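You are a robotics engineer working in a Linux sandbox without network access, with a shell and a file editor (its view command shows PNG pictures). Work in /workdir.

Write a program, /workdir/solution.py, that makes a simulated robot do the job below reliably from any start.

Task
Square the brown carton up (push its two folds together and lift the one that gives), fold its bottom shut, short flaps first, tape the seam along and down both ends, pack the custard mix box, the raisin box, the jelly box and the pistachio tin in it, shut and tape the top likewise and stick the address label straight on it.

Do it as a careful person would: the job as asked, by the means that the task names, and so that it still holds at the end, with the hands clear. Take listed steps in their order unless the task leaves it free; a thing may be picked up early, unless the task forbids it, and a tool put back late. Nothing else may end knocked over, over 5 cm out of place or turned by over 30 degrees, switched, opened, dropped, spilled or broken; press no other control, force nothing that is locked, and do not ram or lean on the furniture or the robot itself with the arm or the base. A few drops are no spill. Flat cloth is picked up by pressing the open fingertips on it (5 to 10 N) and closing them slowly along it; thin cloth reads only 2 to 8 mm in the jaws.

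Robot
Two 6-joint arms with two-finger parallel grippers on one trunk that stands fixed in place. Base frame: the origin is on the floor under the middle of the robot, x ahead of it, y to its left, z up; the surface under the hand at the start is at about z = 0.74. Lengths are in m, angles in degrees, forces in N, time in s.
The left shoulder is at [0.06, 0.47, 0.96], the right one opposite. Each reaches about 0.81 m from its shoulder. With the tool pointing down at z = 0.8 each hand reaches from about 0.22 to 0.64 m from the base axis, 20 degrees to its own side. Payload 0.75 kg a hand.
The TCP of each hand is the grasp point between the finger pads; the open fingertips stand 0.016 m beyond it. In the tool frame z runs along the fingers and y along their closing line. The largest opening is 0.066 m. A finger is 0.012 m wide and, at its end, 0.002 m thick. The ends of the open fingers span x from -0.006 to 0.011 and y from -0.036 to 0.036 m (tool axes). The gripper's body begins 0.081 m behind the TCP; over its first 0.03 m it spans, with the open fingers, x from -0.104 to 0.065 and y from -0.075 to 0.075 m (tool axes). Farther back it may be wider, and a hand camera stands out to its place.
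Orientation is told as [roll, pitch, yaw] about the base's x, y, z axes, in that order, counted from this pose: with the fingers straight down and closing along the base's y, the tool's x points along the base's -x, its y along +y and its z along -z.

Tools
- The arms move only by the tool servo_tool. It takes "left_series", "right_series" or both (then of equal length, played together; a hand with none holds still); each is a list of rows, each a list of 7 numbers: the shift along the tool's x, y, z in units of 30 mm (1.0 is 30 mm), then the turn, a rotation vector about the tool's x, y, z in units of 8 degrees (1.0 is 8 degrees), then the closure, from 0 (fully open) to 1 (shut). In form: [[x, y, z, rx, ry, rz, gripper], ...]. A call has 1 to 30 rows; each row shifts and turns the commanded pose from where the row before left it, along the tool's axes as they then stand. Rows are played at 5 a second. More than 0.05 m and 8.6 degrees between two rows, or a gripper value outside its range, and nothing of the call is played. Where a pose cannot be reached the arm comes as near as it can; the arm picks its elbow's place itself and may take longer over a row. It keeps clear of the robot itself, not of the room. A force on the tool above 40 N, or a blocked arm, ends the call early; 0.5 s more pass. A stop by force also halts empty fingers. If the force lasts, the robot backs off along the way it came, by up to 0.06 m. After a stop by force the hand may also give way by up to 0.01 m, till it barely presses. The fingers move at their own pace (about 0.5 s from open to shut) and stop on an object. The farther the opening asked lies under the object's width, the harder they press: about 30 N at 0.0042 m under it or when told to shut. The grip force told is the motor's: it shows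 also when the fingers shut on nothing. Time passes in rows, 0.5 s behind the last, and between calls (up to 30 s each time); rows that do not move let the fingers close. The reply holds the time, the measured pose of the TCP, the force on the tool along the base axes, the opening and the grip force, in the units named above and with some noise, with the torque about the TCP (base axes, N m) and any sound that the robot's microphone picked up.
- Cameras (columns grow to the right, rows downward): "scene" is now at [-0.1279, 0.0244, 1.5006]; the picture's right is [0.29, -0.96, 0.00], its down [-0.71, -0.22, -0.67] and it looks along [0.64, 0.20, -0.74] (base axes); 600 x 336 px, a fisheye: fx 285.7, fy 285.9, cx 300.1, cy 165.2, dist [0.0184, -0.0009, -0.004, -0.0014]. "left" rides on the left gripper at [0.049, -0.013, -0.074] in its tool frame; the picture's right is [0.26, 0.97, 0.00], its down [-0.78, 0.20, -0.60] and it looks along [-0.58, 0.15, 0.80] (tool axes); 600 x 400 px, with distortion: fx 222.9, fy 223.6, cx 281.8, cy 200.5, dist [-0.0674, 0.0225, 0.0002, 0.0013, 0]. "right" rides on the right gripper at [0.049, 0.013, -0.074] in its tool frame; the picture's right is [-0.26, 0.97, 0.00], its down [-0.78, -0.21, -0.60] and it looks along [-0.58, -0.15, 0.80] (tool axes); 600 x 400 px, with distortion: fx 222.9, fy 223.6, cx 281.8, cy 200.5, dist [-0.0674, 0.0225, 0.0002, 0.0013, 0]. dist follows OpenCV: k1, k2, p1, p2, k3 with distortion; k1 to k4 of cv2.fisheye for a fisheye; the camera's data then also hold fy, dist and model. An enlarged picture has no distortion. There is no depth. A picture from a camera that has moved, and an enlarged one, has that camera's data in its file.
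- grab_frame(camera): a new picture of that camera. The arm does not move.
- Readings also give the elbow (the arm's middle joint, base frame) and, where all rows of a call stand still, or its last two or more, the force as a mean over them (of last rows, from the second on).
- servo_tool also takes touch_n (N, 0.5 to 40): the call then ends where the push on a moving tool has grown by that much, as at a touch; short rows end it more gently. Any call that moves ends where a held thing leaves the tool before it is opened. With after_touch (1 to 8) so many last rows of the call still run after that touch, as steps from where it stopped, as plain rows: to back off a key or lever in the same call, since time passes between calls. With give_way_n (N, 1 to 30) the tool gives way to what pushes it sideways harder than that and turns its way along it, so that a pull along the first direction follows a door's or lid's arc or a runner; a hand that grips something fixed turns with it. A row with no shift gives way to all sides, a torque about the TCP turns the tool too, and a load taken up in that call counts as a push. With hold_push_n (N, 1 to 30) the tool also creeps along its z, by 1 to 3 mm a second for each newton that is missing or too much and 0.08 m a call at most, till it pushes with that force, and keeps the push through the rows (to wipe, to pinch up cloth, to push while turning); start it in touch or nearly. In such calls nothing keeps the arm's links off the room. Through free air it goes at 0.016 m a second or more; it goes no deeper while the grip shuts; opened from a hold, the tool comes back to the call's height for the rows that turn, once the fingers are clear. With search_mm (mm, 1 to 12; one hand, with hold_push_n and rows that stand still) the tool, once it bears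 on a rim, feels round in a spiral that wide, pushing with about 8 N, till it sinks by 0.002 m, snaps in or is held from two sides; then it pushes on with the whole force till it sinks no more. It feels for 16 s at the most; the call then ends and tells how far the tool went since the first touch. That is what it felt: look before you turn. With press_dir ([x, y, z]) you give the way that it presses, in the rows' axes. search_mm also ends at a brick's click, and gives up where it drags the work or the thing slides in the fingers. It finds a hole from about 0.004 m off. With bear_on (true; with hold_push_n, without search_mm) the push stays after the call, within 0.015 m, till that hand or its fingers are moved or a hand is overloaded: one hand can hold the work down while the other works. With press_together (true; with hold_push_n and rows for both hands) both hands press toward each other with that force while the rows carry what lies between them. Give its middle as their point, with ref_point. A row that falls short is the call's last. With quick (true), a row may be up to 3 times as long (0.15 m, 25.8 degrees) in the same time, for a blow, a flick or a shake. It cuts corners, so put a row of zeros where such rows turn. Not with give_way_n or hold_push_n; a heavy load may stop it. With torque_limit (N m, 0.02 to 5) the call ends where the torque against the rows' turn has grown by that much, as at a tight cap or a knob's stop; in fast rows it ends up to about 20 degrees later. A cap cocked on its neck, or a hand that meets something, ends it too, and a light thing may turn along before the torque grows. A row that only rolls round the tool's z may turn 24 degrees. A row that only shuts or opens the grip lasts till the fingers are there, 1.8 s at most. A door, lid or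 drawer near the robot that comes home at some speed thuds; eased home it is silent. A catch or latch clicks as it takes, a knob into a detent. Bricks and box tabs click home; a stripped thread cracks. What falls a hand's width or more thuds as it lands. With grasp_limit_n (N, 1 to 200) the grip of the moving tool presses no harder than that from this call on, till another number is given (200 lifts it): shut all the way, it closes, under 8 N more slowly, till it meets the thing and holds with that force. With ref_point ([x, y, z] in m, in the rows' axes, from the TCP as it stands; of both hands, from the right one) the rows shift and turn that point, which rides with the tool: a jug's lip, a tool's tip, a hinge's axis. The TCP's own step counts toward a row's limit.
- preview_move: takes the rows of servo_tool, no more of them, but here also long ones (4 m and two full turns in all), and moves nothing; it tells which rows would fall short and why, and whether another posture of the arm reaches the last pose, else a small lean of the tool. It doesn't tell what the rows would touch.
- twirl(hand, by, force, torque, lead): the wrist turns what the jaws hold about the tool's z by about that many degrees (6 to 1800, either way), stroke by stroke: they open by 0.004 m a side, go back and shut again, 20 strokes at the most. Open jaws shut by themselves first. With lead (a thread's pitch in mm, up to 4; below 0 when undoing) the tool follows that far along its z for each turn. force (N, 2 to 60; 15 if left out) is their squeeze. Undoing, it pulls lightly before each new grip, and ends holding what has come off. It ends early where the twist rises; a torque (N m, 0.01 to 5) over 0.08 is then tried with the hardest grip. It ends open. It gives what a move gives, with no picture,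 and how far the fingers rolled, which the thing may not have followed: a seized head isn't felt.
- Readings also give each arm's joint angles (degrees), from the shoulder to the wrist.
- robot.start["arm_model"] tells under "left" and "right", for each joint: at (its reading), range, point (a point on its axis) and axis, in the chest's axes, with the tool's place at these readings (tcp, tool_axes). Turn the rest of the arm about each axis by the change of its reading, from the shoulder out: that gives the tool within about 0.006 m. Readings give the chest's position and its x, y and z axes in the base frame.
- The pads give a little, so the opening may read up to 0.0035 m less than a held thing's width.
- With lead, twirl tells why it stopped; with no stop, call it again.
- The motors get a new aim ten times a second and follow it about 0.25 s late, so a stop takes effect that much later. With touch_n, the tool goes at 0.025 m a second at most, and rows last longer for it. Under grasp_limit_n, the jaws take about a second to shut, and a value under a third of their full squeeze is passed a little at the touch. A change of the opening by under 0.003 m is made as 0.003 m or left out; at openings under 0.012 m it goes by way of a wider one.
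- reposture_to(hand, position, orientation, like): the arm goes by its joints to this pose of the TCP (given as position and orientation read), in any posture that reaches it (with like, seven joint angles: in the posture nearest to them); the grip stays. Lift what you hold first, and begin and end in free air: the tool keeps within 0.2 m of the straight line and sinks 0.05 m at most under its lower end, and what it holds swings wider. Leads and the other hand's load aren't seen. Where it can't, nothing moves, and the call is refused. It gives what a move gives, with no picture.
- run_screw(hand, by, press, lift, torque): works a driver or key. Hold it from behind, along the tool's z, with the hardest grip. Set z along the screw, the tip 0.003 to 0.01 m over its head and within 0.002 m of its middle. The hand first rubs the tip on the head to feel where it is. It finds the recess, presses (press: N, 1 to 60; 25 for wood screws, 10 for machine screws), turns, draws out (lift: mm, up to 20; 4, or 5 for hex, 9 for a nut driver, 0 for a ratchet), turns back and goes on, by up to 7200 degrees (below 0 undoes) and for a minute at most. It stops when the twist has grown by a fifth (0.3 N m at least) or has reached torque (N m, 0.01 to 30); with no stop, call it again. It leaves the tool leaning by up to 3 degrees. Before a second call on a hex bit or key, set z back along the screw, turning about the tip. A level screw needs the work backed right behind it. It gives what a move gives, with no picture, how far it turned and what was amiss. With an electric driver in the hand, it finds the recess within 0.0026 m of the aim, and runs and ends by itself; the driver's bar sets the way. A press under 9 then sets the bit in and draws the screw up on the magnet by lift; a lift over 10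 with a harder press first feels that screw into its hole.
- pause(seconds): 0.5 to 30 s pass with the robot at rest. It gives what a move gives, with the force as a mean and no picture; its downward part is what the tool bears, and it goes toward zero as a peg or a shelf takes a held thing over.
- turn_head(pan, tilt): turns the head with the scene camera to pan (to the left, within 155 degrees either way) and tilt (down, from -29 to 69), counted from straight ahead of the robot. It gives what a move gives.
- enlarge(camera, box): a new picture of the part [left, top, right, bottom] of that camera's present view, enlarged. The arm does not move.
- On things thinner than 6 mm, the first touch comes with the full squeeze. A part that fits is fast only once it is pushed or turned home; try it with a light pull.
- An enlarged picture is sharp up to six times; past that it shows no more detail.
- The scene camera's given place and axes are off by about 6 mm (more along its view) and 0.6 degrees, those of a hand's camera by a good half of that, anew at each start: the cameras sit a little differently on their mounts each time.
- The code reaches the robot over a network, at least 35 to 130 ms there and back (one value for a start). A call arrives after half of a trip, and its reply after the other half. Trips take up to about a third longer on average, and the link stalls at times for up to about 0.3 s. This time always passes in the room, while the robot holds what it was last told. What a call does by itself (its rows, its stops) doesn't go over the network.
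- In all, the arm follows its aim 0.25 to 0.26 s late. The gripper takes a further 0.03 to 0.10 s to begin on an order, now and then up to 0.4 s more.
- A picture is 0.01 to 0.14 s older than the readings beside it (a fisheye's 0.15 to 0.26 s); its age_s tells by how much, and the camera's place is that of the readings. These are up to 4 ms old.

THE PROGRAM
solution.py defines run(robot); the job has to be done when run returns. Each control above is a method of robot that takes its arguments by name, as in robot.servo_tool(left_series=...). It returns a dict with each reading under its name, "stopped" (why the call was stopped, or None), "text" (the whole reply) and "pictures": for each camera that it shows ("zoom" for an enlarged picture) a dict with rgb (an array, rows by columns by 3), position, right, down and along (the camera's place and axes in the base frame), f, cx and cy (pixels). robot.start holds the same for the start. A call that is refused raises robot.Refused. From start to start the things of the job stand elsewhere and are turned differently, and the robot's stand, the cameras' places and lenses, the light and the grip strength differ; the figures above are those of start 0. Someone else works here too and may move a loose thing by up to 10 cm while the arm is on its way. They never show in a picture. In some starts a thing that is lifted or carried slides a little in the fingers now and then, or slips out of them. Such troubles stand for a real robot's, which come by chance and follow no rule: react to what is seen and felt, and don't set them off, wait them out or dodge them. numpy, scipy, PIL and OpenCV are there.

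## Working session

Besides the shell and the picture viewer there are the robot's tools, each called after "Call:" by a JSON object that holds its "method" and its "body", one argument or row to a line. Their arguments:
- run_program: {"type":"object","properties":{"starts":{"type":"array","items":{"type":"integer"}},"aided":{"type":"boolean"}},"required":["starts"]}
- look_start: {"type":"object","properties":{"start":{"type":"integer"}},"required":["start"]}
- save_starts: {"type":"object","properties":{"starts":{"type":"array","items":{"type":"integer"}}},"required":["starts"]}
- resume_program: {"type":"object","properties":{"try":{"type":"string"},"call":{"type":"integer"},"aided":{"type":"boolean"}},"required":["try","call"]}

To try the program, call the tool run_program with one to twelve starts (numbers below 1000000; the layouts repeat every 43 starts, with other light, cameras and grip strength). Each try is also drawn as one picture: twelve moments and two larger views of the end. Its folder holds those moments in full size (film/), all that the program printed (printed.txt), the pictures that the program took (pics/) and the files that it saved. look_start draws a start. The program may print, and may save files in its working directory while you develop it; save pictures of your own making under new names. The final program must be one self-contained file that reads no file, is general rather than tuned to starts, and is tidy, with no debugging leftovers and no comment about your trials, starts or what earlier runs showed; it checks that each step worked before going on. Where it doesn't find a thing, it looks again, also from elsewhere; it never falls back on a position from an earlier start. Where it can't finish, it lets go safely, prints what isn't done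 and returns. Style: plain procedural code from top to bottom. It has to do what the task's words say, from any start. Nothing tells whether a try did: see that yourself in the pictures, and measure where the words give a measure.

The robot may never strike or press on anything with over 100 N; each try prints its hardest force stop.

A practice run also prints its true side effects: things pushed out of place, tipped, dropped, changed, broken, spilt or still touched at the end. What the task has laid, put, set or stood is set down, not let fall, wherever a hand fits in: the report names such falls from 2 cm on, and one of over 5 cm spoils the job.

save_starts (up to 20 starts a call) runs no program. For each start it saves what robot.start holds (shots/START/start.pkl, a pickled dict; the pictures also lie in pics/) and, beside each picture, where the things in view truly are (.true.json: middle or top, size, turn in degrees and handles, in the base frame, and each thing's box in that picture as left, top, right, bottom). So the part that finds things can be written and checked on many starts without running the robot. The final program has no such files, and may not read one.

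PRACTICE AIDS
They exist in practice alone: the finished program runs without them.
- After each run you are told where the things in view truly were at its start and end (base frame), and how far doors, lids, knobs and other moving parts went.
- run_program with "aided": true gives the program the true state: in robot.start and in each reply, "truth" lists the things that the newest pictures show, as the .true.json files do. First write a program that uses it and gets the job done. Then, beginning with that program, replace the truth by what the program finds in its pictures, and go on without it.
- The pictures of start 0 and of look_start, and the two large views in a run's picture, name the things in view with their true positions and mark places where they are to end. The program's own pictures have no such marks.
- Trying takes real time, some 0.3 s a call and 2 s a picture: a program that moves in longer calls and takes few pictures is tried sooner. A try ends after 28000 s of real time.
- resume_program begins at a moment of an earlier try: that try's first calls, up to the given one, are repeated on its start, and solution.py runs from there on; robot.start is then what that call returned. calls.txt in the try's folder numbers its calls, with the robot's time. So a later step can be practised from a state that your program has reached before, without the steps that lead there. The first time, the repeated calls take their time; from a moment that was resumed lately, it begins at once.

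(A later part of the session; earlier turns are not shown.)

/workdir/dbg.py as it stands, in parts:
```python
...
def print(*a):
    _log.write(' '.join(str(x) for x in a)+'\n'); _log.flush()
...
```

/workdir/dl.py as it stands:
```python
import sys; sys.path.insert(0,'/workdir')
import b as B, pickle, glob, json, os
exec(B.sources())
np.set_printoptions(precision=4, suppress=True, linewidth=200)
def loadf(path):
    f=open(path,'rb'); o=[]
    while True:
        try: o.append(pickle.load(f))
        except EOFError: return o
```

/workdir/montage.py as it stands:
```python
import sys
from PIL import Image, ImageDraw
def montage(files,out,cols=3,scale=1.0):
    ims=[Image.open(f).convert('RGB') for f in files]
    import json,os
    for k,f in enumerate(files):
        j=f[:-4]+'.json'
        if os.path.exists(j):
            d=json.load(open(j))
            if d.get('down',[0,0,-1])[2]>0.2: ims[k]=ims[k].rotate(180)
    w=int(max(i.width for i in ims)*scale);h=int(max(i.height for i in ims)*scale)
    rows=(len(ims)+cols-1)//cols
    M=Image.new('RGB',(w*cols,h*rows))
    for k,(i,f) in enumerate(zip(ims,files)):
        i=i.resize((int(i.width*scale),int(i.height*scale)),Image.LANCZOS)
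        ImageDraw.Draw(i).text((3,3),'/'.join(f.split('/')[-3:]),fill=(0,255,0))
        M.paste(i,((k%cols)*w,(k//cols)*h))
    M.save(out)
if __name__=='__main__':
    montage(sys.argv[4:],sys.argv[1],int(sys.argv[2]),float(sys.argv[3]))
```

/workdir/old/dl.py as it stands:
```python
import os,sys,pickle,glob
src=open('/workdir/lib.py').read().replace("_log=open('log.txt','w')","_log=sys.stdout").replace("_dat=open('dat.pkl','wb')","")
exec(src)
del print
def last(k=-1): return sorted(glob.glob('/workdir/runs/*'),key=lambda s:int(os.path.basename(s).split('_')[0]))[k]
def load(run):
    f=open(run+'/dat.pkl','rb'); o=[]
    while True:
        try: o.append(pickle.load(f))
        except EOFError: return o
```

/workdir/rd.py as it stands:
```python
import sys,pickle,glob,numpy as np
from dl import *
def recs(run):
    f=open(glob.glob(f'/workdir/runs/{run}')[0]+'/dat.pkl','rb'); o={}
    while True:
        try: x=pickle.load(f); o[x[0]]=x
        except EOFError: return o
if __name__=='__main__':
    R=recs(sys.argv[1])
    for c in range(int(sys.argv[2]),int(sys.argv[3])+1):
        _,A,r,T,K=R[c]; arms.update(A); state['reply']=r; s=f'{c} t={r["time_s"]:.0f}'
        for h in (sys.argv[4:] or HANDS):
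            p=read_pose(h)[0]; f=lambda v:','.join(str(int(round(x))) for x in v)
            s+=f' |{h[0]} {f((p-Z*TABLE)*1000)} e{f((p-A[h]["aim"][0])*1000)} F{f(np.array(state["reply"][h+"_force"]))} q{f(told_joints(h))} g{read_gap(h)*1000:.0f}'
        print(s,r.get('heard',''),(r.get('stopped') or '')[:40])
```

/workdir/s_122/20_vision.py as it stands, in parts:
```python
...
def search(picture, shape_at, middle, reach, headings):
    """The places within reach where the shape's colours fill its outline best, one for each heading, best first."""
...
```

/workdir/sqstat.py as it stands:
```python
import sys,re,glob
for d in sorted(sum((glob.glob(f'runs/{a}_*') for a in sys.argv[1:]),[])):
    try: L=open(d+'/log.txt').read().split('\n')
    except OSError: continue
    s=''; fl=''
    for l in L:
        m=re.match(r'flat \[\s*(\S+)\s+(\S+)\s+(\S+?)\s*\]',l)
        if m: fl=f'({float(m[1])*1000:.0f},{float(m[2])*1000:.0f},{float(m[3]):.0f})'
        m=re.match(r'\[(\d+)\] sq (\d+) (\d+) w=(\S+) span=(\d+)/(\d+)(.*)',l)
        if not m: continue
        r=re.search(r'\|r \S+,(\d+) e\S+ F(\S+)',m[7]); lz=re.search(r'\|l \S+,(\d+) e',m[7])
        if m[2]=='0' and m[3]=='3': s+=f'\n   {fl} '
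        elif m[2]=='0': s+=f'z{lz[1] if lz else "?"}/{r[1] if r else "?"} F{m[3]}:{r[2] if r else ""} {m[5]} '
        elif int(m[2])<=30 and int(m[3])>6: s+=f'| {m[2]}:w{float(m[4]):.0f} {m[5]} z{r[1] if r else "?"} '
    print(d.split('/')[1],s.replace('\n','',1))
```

```bash
cd /workdir && python3 sqstat.py 121 120 112 111 110 109 108 107 106 105 104 103 102 101 100 > /tmp/sq.txt; python3 - <<'EOF'
import re,collections
rows=[]
for l in open('/tmp/sq.txt'):
    m=re.search(r'z(\S+)/(\d+) F(\d+):(\S*) (\d+) (.*)',l)
    if not m: continue
    w=re.findall(r'(\d+):w(\d+) (\d+)',m[6]); flat=int(m[5])
    if not w: mode='slip0' if flat<335 else 'stop'
    elif int(w[-1][1])>20: mode='ok' if int(w[0][1])>5 else 'late'
    elif int(w[0][2])<flat-3: mode='b' if int(w[0][2])>325 else 'slip9'
    else: mode='a' if len(w)==3 else 'other'
    rows.append((int(m[2]),int(m[3]),mode,flat,[int(x[2])-flat for x in w]))
T=collections.defaultdict(collections.Counter)
for z,f,mode,_,_ in rows: T[(z,f)][mode]+=1
for k in sorted(T): print(k,dict(T[k]))
for mode in ('ok','late','a','b'): print(mode,collections.Counter(r[4][0] for r in rows if r[2]==mode),collections.Counter(r[4][-1] for r in rows if r[2]==mode))
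EOF
```

```text
(14, 20) {'late': 1}
(15, 20) {'late': 3, 'ok': 4, 'a': 3}
(16, 20) {'ok': 10}
(16, 22) {'late': 1}
(17, 20) {'ok': 18}
(17, 22) {'ok': 1}
(18, 20) {'ok': 14}
(18, 22) {'ok': 1}
(19, 20) {'ok': 2}
(21, 20) {'ok': 1}
(23, 20) {'slip0': 1}
(24, 20) {'slip0': 1}
ok Counter({-1: 30, 0: 21}) Counter({-10: 23, -9: 21, -11: 4, -8: 2, -7: 1})
late Counter({1: 4, 2: 1}) Counter({-10: 2, -9: 2, -7: 1})
a Counter({0: 1, 1: 1, 2: 1}) Counter({3: 2, 4: 1})
b Counter() Counter()
```

```bash
cd /workdir && python3 rd.py 122_start88 588 594 left; python3 rd.py 122_start91 625 630 left; python3 rd.py 122_start97 533 538 left; awk '$1>=715 && $1<=745' runs/123_start39/calls.txt | awk '{printf "%s:%s:%s ", $1, $2, substr($4,1,3)}'; echo; awk '$1>=53 && $1<=125' runs/123_start34/calls.txt | awk '{printf "%s:%s:%s ", $1, $2, substr($4,1,3)}'; ls runs/123_start34/pics/*zoom.png | awk -F/ '{printf "%s ", $NF}' | cut -c1-900
```

```text
588 t=1004 |l 270,-108,154 e2,2,-1 F1,-6,-3 q76,30,94,-81,22,-86 g0  
589 t=1007 |l 163,-157,153 e-105,-47,-2 F0,4,2 q79,32,93,-47,1,-68 g66  
590 t=1008 |l 146,-167,140 e1,2,-5 F0,-1,1 q81,35,93,-20,-5,-80 g66  
591 t=1012 |l 207,-157,148 e-1,2,-18 F0,3,2 q88,42,90,65,-39,-74 g66  
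592 t=1013 |l 209,-156,158 e1,2,-9 F0,-6,-4 q87,40,91,63,-40,-72 g66  
593 t=1014 |l 209,-157,164 e1,2,-3 F-1,-4,-2 q87,40,91,63,-40,-72 g66  
594 t=1016 |l 257,-220,151 e0,-1,3 F0,7,2 q82,52,68,68,-32,-83 g66  
625 t=1058 |l 279,-94,155 e0,0,-2 F2,-6,-3 q75,29,97,-88,17,-79 g0  
626 t=1060 |l 193,-128,153 e-86,-34,-4 F0,2,2 q78,29,96,-52,1,-75 g66  
627 t=1061 |l 167,-140,141 e2,5,-11 F0,5,2 q79,31,97,-36,-5,-75 g66  
628 t=1065 |l 210,-145,166 e-5,-2,1 F1,3,2 q88,39,94,56,-44,-68 g66  
629 t=1066 |l 213,-144,163 e-2,0,-2 F0,5,2 q88,39,94,58,-44,-70 g66  
630 t=1067 |l 214,-144,164 e-1,0,-1 F0,4,1 q88,39,94,58,-44,-70 g66  
533 t=936 |l 278,-94,155 e1,0,-2 F2,-5,-2 q76,28,99,-93,16,-81 g0  
534 t=938 |l 196,-124,156 e-80,-29,-1 F0,3,2 q79,28,99,-77,1,-58 g66  
535 t=940 |l 180,-130,142 e3,3,-7 F0,1,2 q79,30,98,-55,-3,-70 g66  
536 t=944 |l 215,-135,157 e1,6,-9 F0,4,3 q88,37,98,53,-42,-69 g66  
537 t=945 |l 212,-142,166 e-2,-1,-1 F1,2,1 q88,37,97,51,-42,-68 g66  
538 t=947 |l 261,-202,146 e0,1,-2 F0,7,2 q83,49,76,54,-34,-75 g66  
715:1138.7:ser 716:1139.7:ser 717:1139.7:gra 718:1139.8:enl 719:1142.1:ser 720:1143.2:ser 721:1144.6:ser 722:1145.8:ser 723:1146.9:ser 724:1148.7:ser 725:1149.5:ser 726:1150.4:ser 727:1152.2:ser 728:1153.2:ser 729:1153.9:ser 730:1154.7:ser 731:1155.5:ser 732:1155.5:gra 733:1155.7:enl 734:1156.0:gra 735:1156.2:enl 736:1156.5:gra 737:1156.6:enl 738:1157.6:ser 739:1158.6:ser 740:1160.4:ser 741:1161.3:ser 742:1163.9:ser 743:1164.7:ser 744:1165.4:ser 745:1165.5:gra 
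53:110.1:enl 54:129.6:gra 55:129.9:enl 56:130.1:gra 57:130.2:enl 58:135.7:ser 59:137.5:ser 60:138.5:ser 61:139.5:ser 62:139.5:gra 63:139.7:enl 64:141.3:ser 65:142.4:ser 66:143.4:ser 67:145.2:ser 68:146.1:ser 69:147.1:ser 70:147.9:ser 71:148.8:ser 72:149.5:ser 73:150.4:ser 74:151.2:ser 75:157.7:ser 76:158.6:rep 77:159.4:rep 78:163.3:gra 79:163.6:enl 80:163.9:gra 81:164.0:enl 82:169.6:ser 83:171.4:ser 84:172.4:ser 85:173.3:ser 86:173.4:gra 87:173.5:enl 88:175.0:ser 89:176.1:ser 90:177.1:ser 91:178.9:ser 92:179.9:ser 93:181.0:ser 94:181.8:ser 95:182.7:ser 96:183.5:ser 97:184.3:ser 98:185.1:ser 99:191.6:ser 100:192.5:rep 101:193.3:rep 102:198.0:gra 103:198.4:enl 104:198.6:gra 105:198.7:enl 106:204.3:ser 107:206.1:ser 108:207.1:ser 109:207.2:gra 110:207.3:enl 111:208.8:ser 112:209.6:rep 113:210.4:rep 114:211.6:ser 115:213.0:ser 116:215.2:ser 117:220.7:ser 118:220.7:gra 119:221.0:enl 120:221.2:gra 121:221.4:enl 122:226.9:ser 123:228.7:ser 124:229.7:ser 125:229.8:gra 006_zoom.png 008_zoom.png 010_zoom.png 012_zoom.png 014_zoom.png 016_zoom.png 066_zoom.png 067_zoom.png 068_zoom.png 070_zoom.png 072_zoom.png 079_zoom.png 101_zoom.png 103_zoom.png 110_zoom.png 132_zoom.png 134_zoom.png 139_zoom.png 149_zoom.png 151_zoom.png 156_zoom.png 167_zoom.png 169_zoom.png 196_zoom.png 198_zoom.png 218_zoom.png 220_zoom.png 231_zoom.png 241_zoom.png 243_zoom.png 249_zoom.png 257_zoom.png 259_zoom.png 265_zoom.png 272_zoom.png 274_zoom.png 280_zoom.png 287_zoom.png 289_zoom.png 295_zoom.png 303_zoom.png 306_zoom.png 331_zoom.png 334_zoom.png 347_zoom.png 356_zoom.png 366_zoom.png 369_zoom.png 
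```

```bash
cd /workdir && awk '$2>=1085 && $2<=1138.8' runs/123_start39/calls.txt | awk '{printf "%s:%s:%s ", $1, $2, substr($4,1,3)}'; python3 montage.py v/m.png 4 0.6 runs/123_start34/pics/{070,072,079,101,103,110,132,139}_zoom.png
```

```text
669:1086.0:ser 670:1086.1:gra 671:1086.3:enl 672:1093.2:ser 673:1096.1:ser 674:1096.2:gra 675:1096.3:enl 676:1098.2:ser 677:1099.2:ser 678:1100.2:ser 679:1101.7:ser 680:1103.3:ser 681:1105.1:ser 682:1106.8:ser 683:1108.6:ser 684:1110.4:ser 685:1110.4:gra 686:1111.5:ser 687:1113.8:ser 688:1113.9:gra 689:1114.9:ser 690:1115.9:ser 691:1115.9:gra 692:1116.9:ser 693:1117.9:ser 694:1118.0:gra 695:1118.9:ser 696:1119.9:ser 697:1120.0:gra 698:1122.6:ser 699:1125.6:ser 700:1126.4:ser 701:1127.3:ser 702:1129.1:ser 703:1130.1:ser 704:1130.8:ser 705:1131.6:ser 706:1132.3:ser 707:1132.5:gra 708:1132.7:enl 709:1133.0:gra 710:1133.2:enl 711:1133.5:gra 712:1133.8:enl 713:1134.0:gra 714:1134.2:enl 715:1138.7:ser 
```

View /workdir/v/m.png

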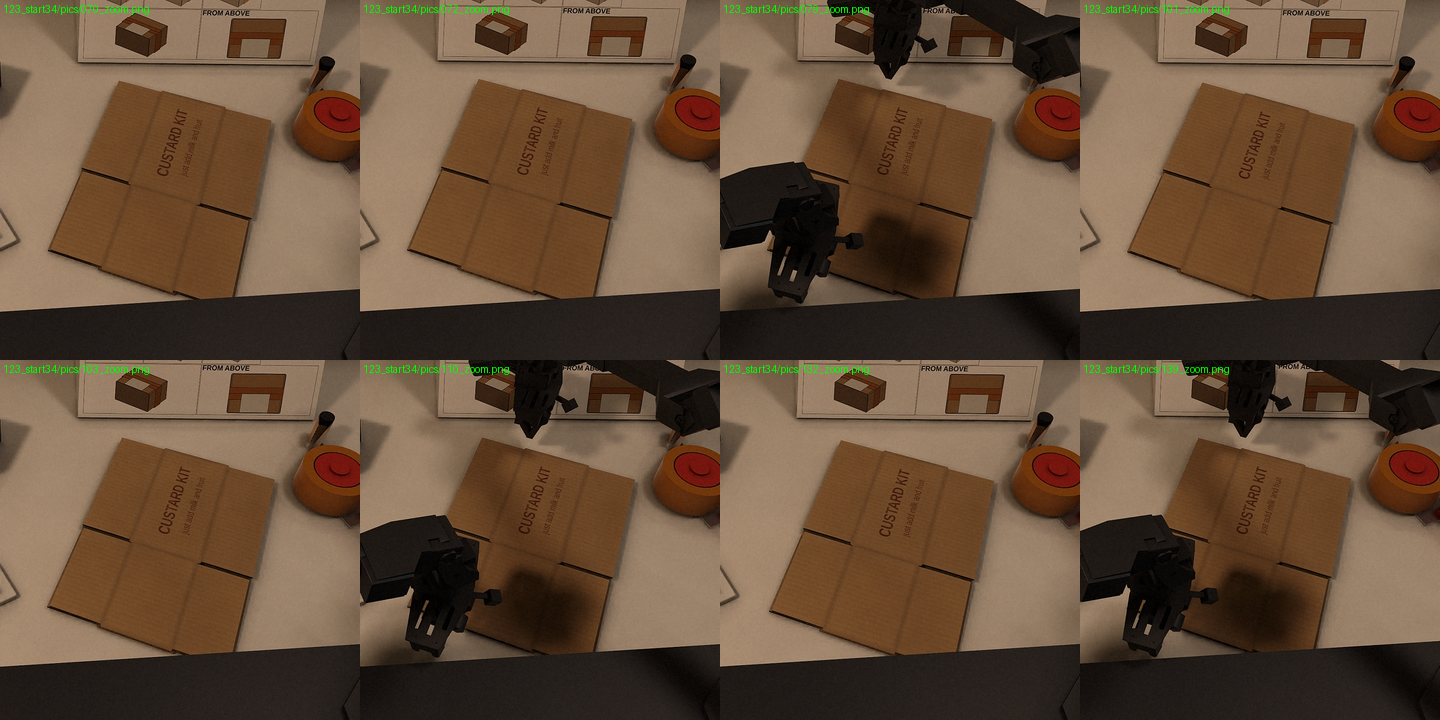

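```bash
cd /workdir && wc -l s/*.py && cat s/10_base.py
```

```text
   423 s/10_base.py
   258 s/20_vision.py
   171 s/25_survey.py
    50 s/27_room.py
   461 s/30_carton.py
   352 s/40_tape.py
   170 s/50_pack.py
   117 s/60_label.py
   223 s/70_job.py
  2225 total
import cv2
import numpy as np
from scipy import ndimage, optimize
from scipy.spatial.transform import Rotation

X, Y, Z = np.eye(3)
HANDS = ('left', 'right')
SIDE = {'left': 1, 'right': -1}
TABLE = 0.74

state = {}
arms = {}


# ---------------------------------------------------------------- geometry

def vec(*values):
    return np.array(values, float)


def unit(v):
    return v / np.linalg.norm(v)


def sin(degrees):
    return np.sin(np.radians(degrees))


def cos(degrees):
    return np.cos(np.radians(degrees))


def rot(axis, degrees):
    return Rotation.from_rotvec(unit(axis) * np.radians(degrees)).as_matrix()


def rotvec(matrix):
    return np.degrees(Rotation.from_matrix(matrix).as_rotvec())


def heading(v):
    return np.degrees(np.arctan2(v[1], v[0]))


def wrap(degrees, period=360):
    return (degrees + period / 2) % period - period / 2


def tool_axes(z, x):
    """Tool axes with the fingers along z and the camera's side towards x."""
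    z = unit(z)
    x = unit(x - z * (z @ x))
    return np.column_stack([x, np.cross(z, x), z])


# ---------------------------------------------------------------- arm model
# A pose is (place of the fingertips, tool axes).

DOWN = np.diag([-1.0, 1.0, -1.0])
UPPER_ARM, FOREARM, HAND, TIP = 0.3059, 0.3, 0.2157, 0.016
JOINT_LOW = vec(-172, -102, 5, -172, -103, -172)
JOINT_HIGH = vec(172, 68, 175, 172, 124, 172)
JOINT_LAG = vec(0.1, 0.66, 0.37, 0.2, 0.22, 0.15)
JOINT_STIFFNESS = vec(68, 240, 220, 55, 70, 10)
OUTLINE = np.array([(x, side * y, z) for side in (-1, 1) for x, y, z in (
    (0, 0.036, 0), (0.066, 0.025, -0.086), (0.066, 0.025, -0.116), (0, 0.08, -0.097), (0, 0.08, -0.141),
    (-0.106, 0.025, -0.097), (-0.106, 0.025, -0.166), (0.03, 0.03, -0.25), (-0.03, 0.03, -0.25))])


def shoulder(hand):
    return vec(0.06, 0.47 * SIDE[hand], 0.96)


def joint_signs(hand):
    return vec(-SIDE[hand], 1, 1, -SIDE[hand], 1, -SIDE[hand])


def chain(hand, joints):
    """Pose, joint axes and points on those axes at these joint angles."""
    q = joints * joint_signs(hand)
    waist = rot(Z, q[0])
    elbow = shoulder(hand) + waist @ rot(Y, q[1] + 11.31) @ Z * UPPER_ARM
    forearm = waist @ rot(Y, q[1] + q[2] - 90)
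    wrist = elbow + forearm @ X * FOREARM
    bent = forearm @ rot(X, q[3]) @ rot(Y, q[4])
    axes = np.array([Z, waist @ Y, waist @ Y, forearm @ X, bent @ Y, bent @ X])
    points = np.array([shoulder(hand), shoulder(hand), elbow, wrist, wrist, wrist])
    pose = (wrist + bent @ X * HAND, bent @ rot(X, q[5]) @ rot(Y, -90) @ DOWN)
    return pose, axes * joint_signs(hand)[:, None], points


def flip(joints):
    """The same pose with the wrist bent the other way."""
    return joints * vec(1, 1, 1, 1, -1, 1) + vec(0, 0, 0, 180, 0, 180)


def solve(hand, pose, near=None):
    """Joint angles for a pose: nearest to `near`, else with the wrist bent down."""
    wrist = pose[0] - HAND * pose[1][:, 2] - shoulder(hand)
    out, far = np.hypot(wrist[0], wrist[1]), np.linalg.norm(wrist)
    if far > UPPER_ARM + FOREARM - 0.004:
        return None
    lean = np.arctan2(out, wrist[2]) - np.arccos(
        (UPPER_ARM ** 2 + far ** 2 - FOREARM ** 2) / (2 * UPPER_ARM * far))
    pitch = np.degrees(np.arctan2(UPPER_ARM * np.cos(lean) - wrist[2], out - UPPER_ARM * np.sin(lean)))
    lift = np.degrees(lean) - 11.31
    rest = (rot(Z, heading(wrist)) @ rot(Y, pitch)).T @ pose[1] @ DOWN @ rot(Y, 90)
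    roll, bend, twist = Rotation.from_matrix(rest).as_euler('XYX', degrees=True)
    q = vec(heading(wrist), lift, pitch + 90 - lift, roll, bend, twist) * joint_signs(hand)
    if near is None:
        return q
    return min((near + wrap(c - near) for c in (q, flip(q))), key=lambda c: np.abs(c - near).sum())


def allowed(joints):
    return joints is not None and (joints > JOINT_LOW).all() and (joints < JOINT_HIGH).all()


def in_reach(hand, point, axes, held=np.zeros(3), reach=0.582):
    """The pose that brings the fingertips, or a held point, there; the hand leans towards its shoulder as far as that takes."""
    back, arm = shoulder(hand) - point, held + Z * HAND
    for lean in range(46):
        leant = rot(np.cross(back, axes @ arm), lean) @ axes
        if np.linalg.norm(back + leant @ arm) < reach:
            break
    return point - leant @ held, leant


# ---------------------------------------------------------------- moving

def note(reply):
    state.update(reply=reply, heard=state['heard'] + reply.get('heard', ''))
    return reply


def told_joints(hand):
    return np.delete(state['reply'][hand + '_joint angles'], 2)


def told_pose(hand):
    axes = Rotation.from_euler('xyz', state['reply'][hand + '_orientation'], degrees=True).as_matrix() @ DOWN
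    return vec(*state['reply'][hand + '_position']) + axes[:, 2] * TIP, axes


def corrected(hand, pose, joints, offset):
    """Where a pose that rides on the hand truly is, when the joints stand off their readings by `offset`."""
    (told, told_axes), (true, true_axes) = chain(hand, joints)[0], chain(hand, joints + offset)[0]
    turn = true_axes @ told_axes.T
    return true + turn @ (pose[0] - told), turn @ pose[1]


def read_joints(hand):
    return told_joints(hand) + arms[hand]['offset']


def read_pose(hand):
    return corrected(hand, told_pose(hand), told_joints(hand), arms[hand]['offset'])


def read_gap(hand):
    return state['reply'][hand + '_finger_gap']


def aim_at_reading(hand):
    arms[hand].update(aim=read_pose(hand), joints=read_joints(hand), way=np.zeros(6), push=np.zeros(3))


def rest_at_reading(hand):
    """After a stop, the robot counts its rows from the measured pose."""
    aim_at_reading(hand)
    arms[hand]['sent'] = told_pose(hand)


def wake_up(robot):
    state.update(robot=robot, heard='', heap=(np.zeros(3), 0, 0), guesses=[], label=None, board=None, tried_folds=False,
                 dropped=set(), on_side=set(), gun_side='plate', stacks={-1: 0, 1: 0}, strips=[], fresh_tape=False,
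                 mounts={camera: np.zeros(6) for camera in HANDS + ('scene',)})
    note(robot.start)
    for hand in HANDS:
        arms[hand] = {'grip': 0.0, 'sag': vec(0, -0.3, 0.05, 0, -0.14, 0), 'push': np.zeros(3),
                      'point': np.zeros(3), 'load': np.zeros((1, 3)), 'offset': np.zeros(6), 'holds': None}
        rest_at_reading(hand)


def step_count(a, b, speed, turn):
    steps = max(np.linalg.norm(b[0] - a[0]) / speed, np.linalg.norm(rotvec(a[1].T @ b[1])) / turn)
    return max(1, int(np.ceil(steps - 1e-6)))


def between(a, b, share):
    turn = Rotation.from_rotvec(np.radians(rotvec(a[1].T @ b[1])) * share).as_matrix()
    return a[0] + (b[0] - a[0]) * share, a[1] @ turn


def row_between(a, b, grip):
    shift = (b[0] - b[1][:, 2] * TIP) - (a[0] - a[1][:, 2] * TIP)
    return [float(v) for v in (*(a[1].T @ shift / 0.03), *(rotvec(a[1].T @ b[1]) / 8), grip)]


def commands(hand, path, push):
    """Poses that lead the soft, sticking joints along the path while the tip pushes."""
    arm = arms[hand]
    joints, way, poses = arm['joints'], arm['way'].copy(), []
    mark = read_joints(hand) if not arm['push'].any() and not push.any() else joints
    for count, pose in enumerate(path, 1):
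        joints = solve(hand, pose, joints)
        if not allowed(joints):
            raise RuntimeError(f'the {hand} hand cannot reach {np.round(pose[0], 3)}')
        moving = np.abs(joints - mark) > 0.15
        way, mark = np.where(moving, np.sign(joints - mark), way), np.where(moving, joints, mark)
        _, axes, points = chain(hand, joints)
        force = arm['push'] + (push - arm['push']) * count / len(path)
        give = np.degrees(np.cross(axes, pose[0] + pose[1] @ arm['point'] - points) @ force / JOINT_STIFFNESS)
        poses.append(chain(hand, joints - arm['offset'] + way * JOINT_LAG + arm['sag'] + give)[0])
    return poses, joints, way


def play(paths, free=True, push=None, **options):
    """Plays one pose a row, and tells whether it got through untouched. In free air the lag is learned as sag."""
    push = {hand: (push or {}).get(hand, np.zeros(3)) for hand in paths}
    plans = {hand: commands(hand, paths[hand], push[hand]) for hand in paths}
    sent = {hand: [arms[hand]['sent']] for hand in paths}
    for stage in zip(*(plans[hand][0] for hand in paths)):
        steps = max(step_count(sent[hand][-1], goal, 0.046, 8.4) for hand, goal in zip(paths, stage))
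        for hand, goal in zip(paths, stage):
            sent[hand] += [between(sent[hand][-1], goal, k / steps) for k in range(1, steps + 1)]
    for first in range(0, len(sent[hand]) - 1, 30):
        poses = {hand: sent[hand][first:first + 31] for hand in paths}
        series = {hand + '_series': [row_between(a, b, arms[hand]['grip']) for a, b in zip(part, part[1:])]
                  for hand, part in poses.items()}
        stopped = note(state['robot'].servo_tool(**series, **options))['stopped']
        if not stopped and any('out of reach' in key for key in state['reply']):
            rest = skip_ahead(paths, push)
            return not rest[hand] or play(rest, free, push, **options)
        for hand, part in poses.items():
            arms[hand]['sent'] = part[-1]
            if stopped:
                rest_at_reading(hand)
            if stopped and "on the row's line" in stopped:
                way = unit(part[-1][0] - part[0][0])
                arms[hand]['sent'] = (part[0][0] + way * (way @ (told_pose(hand)[0] - part[0][0])), part[-1][1])
                return False
        if stopped:
            raise RuntimeError(f'a move was {stopped}')
    for hand in paths:
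        arm = arms[hand]
        arm.update(aim=paths[hand][-1], joints=plans[hand][1], way=plans[hand][2], push=push[hand])
        lag = arm['joints'] - read_joints(hand)
        if free and not push[hand].any() and np.abs(lag).max() < 6:
            arm['sag'] = arm['sag'] + 0.8 * np.clip(lag, -2.5, 2.5)
    return True


def skip_ahead(paths, push):
    """Takes the arms by their joints past a row that a straight wrist has not followed. Gives the rest of the paths."""
    misses = sum(np.array([step_count(read_pose(hand), pose, 0.003, 0.7) for pose in paths[hand]]) for hand in paths)
    done = misses.argmin() + 3
    for hand in paths:
        reposture(hand, commands(hand, paths[hand][:done], push[hand])[1])
    return {hand: paths[hand][done:] for hand in paths}


def as_lists(left, right):
    goals = {hand: goal for hand, goal in zip(HANDS, (left, right)) if goal is not None}
    goals = {hand: goal if isinstance(goal, list) else [goal] for hand, goal in goals.items()}
    longest = max(len(goal) for goal in goals.values())
    return {hand: goal + goal[-1:] * (longest - len(goal)) for hand, goal in goals.items()}


def move(left=None, right=None, speed=0.03, turn=7, wait=1, **options):
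    """Straight lines through the given poses; speed and turn are per row."""
    goals = as_lists(left, right)
    paths = {hand: [arms[hand]['aim']] for hand in goals}
    for stage in zip(*goals.values()):
        steps = max(step_count(paths[hand][-1], goal, speed, turn) for hand, goal in zip(goals, stage))
        for hand, goal in zip(goals, stage):
            start = paths[hand][-1]
            paths[hand] += [between(start, goal, k / steps) for k in range(1, steps + 1)]
    return play({hand: path[1:] + path[-1:] * wait for hand, path in paths.items()}, **options)


def approach(hand, pose):
    """Goes there gently, and tells whether it got through untouched. Joints that turn round feel like a touch at first."""
    start = arms[hand]['aim']
    move(**{hand: between(start, pose, min(0.5, 0.01 / np.linalg.norm(pose[0] - start[0])))}, speed=0.006, wait=0)
    return move(**{hand: pose}, speed=0.006, touch_n=9)


def clears(hand, joints):
    """Whether the hand and its load pass over the things on the table."""
    place, axes = chain(hand, joints)[0]
    points = place + np.vstack([OUTLINE, arms[hand]['load']]) @ axes.T
    middle, radius, top = state['heap']
    near = np.linalg.norm((points - middle)[:, :2], axis=1) < radius
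    return (points[:, 2] > TABLE + np.where(near, max(top + 0.025, 0.11), 0.11)).all()


def swing(left=None, right=None, turn=7, wait=1, flipped=(), **options):
    """Even joint motion to the given poses: up, over the things on the table and down."""
    goals = {hand: goal for hand, goal in zip(HANDS, (left, right)) if goal is not None}
    ends, paths = {}, {}
    for hand, goal in goals.items():
        end = solve(hand, goal)
        ends[hand] = wrap(flip(end)) if hand in flipped and end is not None else end
        if not allowed(ends[hand]):
            raise RuntimeError(f'the {hand} hand cannot reach {np.round(goal[0], 3)}')
    steps = max(max(step_count(arms[hand]['aim'], goal, 0.03, turn),
                    int(np.abs(ends[hand] - arms[hand]['joints']).max() / turn) + 1) for hand, goal in goals.items())
    lift = vec(0, -1.5, 0, 0, 0, 0)
    for hand in goals:
        line = np.linspace(arms[hand]['joints'], ends[hand], steps + 1)
        need = np.array([next((k for k in range(30) if clears(hand, q + lift * k) or not allowed(q + lift * (k + 1))), 30)
                         for q in line])
        need = (need[None] - np.abs(np.arange(steps + 1)[None] - np.arange(steps + 1)[:, None])).max(1)
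        route = [line[0] + lift * k for k in range(2, need[0], 2)] + list(line + need[:, None] * lift)
        paths[hand] = [chain(hand, q)[0] for q in route + [line[-1] + lift * k for k in range(need[-1] - 1, -1, -2)]]
        paths[hand].append(goals[hand])
    longest = max(len(path) for path in paths.values()) + wait - 1
    play({hand: path + path[-1:] * (longest - len(path)) for hand, path in paths.items()}, **options)
    for hand in goals:
        if np.abs(read_joints(hand) - ends[hand]).max() > 45:
            reposture(hand, ends[hand])


def reposture(hand, joints):
    told = joints - arms[hand]['offset']
    place, axes = chain(hand, told)[0]
    note(state['robot'].reposture_to(
        hand=hand, position=(place - axes[:, 2] * TIP).tolist(), like=np.insert(told, 2, 0).tolist(),
        orientation=Rotation.from_matrix(axes @ DOWN).as_euler('xyz', degrees=True).tolist()))
    arms[hand].update(aim=chain(hand, joints)[0], sent=(place, axes), joints=joints, way=np.zeros(6))


def shifted(hand, shift):
    return in_reach(hand, arms[hand]['aim'][0] + shift, arms[hand]['aim'][1], reach=0.596)


def settle(*hands):
    """Takes out what is left of the lag, in free air."""
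    for _ in range(2):
        late = [h for h in hands if np.linalg.norm(read_pose(h)[0] - arms[h]['aim'][0]) > 0.002]
        if late:
            move(**{hand: arms[hand]['aim'] for hand in late})


def jaws(left=None, right=None, **options):
    """Sets the closure, 0 open to 1 shut, and leaves the arms as they are."""
    series = {}
    for hand, closure in zip(HANDS, (left, right)):
        if closure is not None:
            arms[hand]['grip'] = float(closure)
            series[hand + '_series'] = [[0.0] * 6 + [float(closure)]]
    if note(state['robot'].servo_tool(**series, **options))['stopped']:
        for name in series:
            rest_at_reading(name.split('_')[0])


def release(hand, closure=0):
    jaws(**{hand: closure})
    arms[hand].update(holds=None, point=np.zeros(3), load=np.zeros((1, 3)))


def pause(seconds):
    note(state['robot'].pause(seconds=seconds))


# ---------------------------------------------------------------- cameras

def turn_head(pan, tilt):
    note(state['robot'].turn_head(pan=float(pan), tilt=float(tilt)))


def placed(picture, mount, offset=None):
    """The picture with its camera where it truly is; a mount is a shift and a turn in the camera's own axes."""
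    pose = picture['told']
    if picture['camera'] in HANDS:
        pose = corrected(picture['camera'], pose, picture['joints'], offset)
    frame = pose[1] @ picture['frame']
    axes = frame @ Rotation.from_rotvec(np.radians(mount[3:])).as_matrix() @ frame.T @ pose[1]
    return dict(picture, position=pose[0] + frame @ mount[:3], right=axes[:, 0], down=axes[:, 1], along=axes[:, 2])


def received(picture, camera, whole=None):
    axes = np.column_stack([picture['right'], picture['down'], picture['along']])
    axes = Rotation.from_matrix(axes).as_matrix()
    picture = dict(picture, camera=camera, told=(vec(*picture['position']), axes),
                   frame=np.eye(3) if whole is None else axes.T @ whole['told'][1],
                   joints=told_joints(camera) if camera in HANDS else None)
    picture = placed(picture, state['mounts'][camera], arms[camera]['offset'] if camera in HANDS else None)
    return develop(picture, None if whole is None else whole['white'])


def grab(camera):
    return received(state['robot'].grab_frame(camera=camera)['pictures'][camera], camera)


def project(picture, points):
    offset = np.asarray(points) - picture['position']
    x, y, z = offset @ picture['right'], offset @ picture['down'], offset @ picture['along']
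    k = picture.get('dist')
    if picture.get('model') == 'fisheye':
        radius = np.hypot(x, y) + 1e-12
        angle = np.arctan2(radius, z)
        scale = angle * np.polyval([k[3], k[2], k[1], k[0], 1], angle ** 2) / radius
        a, b = x * scale, y * scale
    else:
        a, b = x / np.maximum(z, 1e-3), y / np.maximum(z, 1e-3)
        if picture.get('model') == 'radial':
            r2 = np.minimum(a * a + b * b, 6)
            scale = np.polyval([k[4], k[1], k[0], 1], r2)
            a, b = (a * scale + 2 * k[2] * a * b + k[3] * (r2 + 2 * a * a),
                    b * scale + k[2] * (r2 + 2 * b * b) + 2 * k[3] * a * b)
    return np.stack([picture['cx'] + picture['f'] * a, picture['cy'] + picture.get('fy', picture['f']) * b], -1)


def enlarge(picture, point, radius):
    """A sharper picture of what lies within that radius of a point."""
    height, width = picture['rgb'].shape[:2]
    half = np.clip(radius * picture['f'] / np.linalg.norm(point - picture['position']), 20, height / 2 - 1)
    u, v = np.clip(project(picture, point), half, (width - half, height - half))
    box = [int(u - half), int(v - half), int(u + half), int(v + half)]
    zoom = state['robot'].enlarge(camera=picture['camera'], box=box)['pictures']['zoom']
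    return received(zoom, picture['camera'], picture)
```

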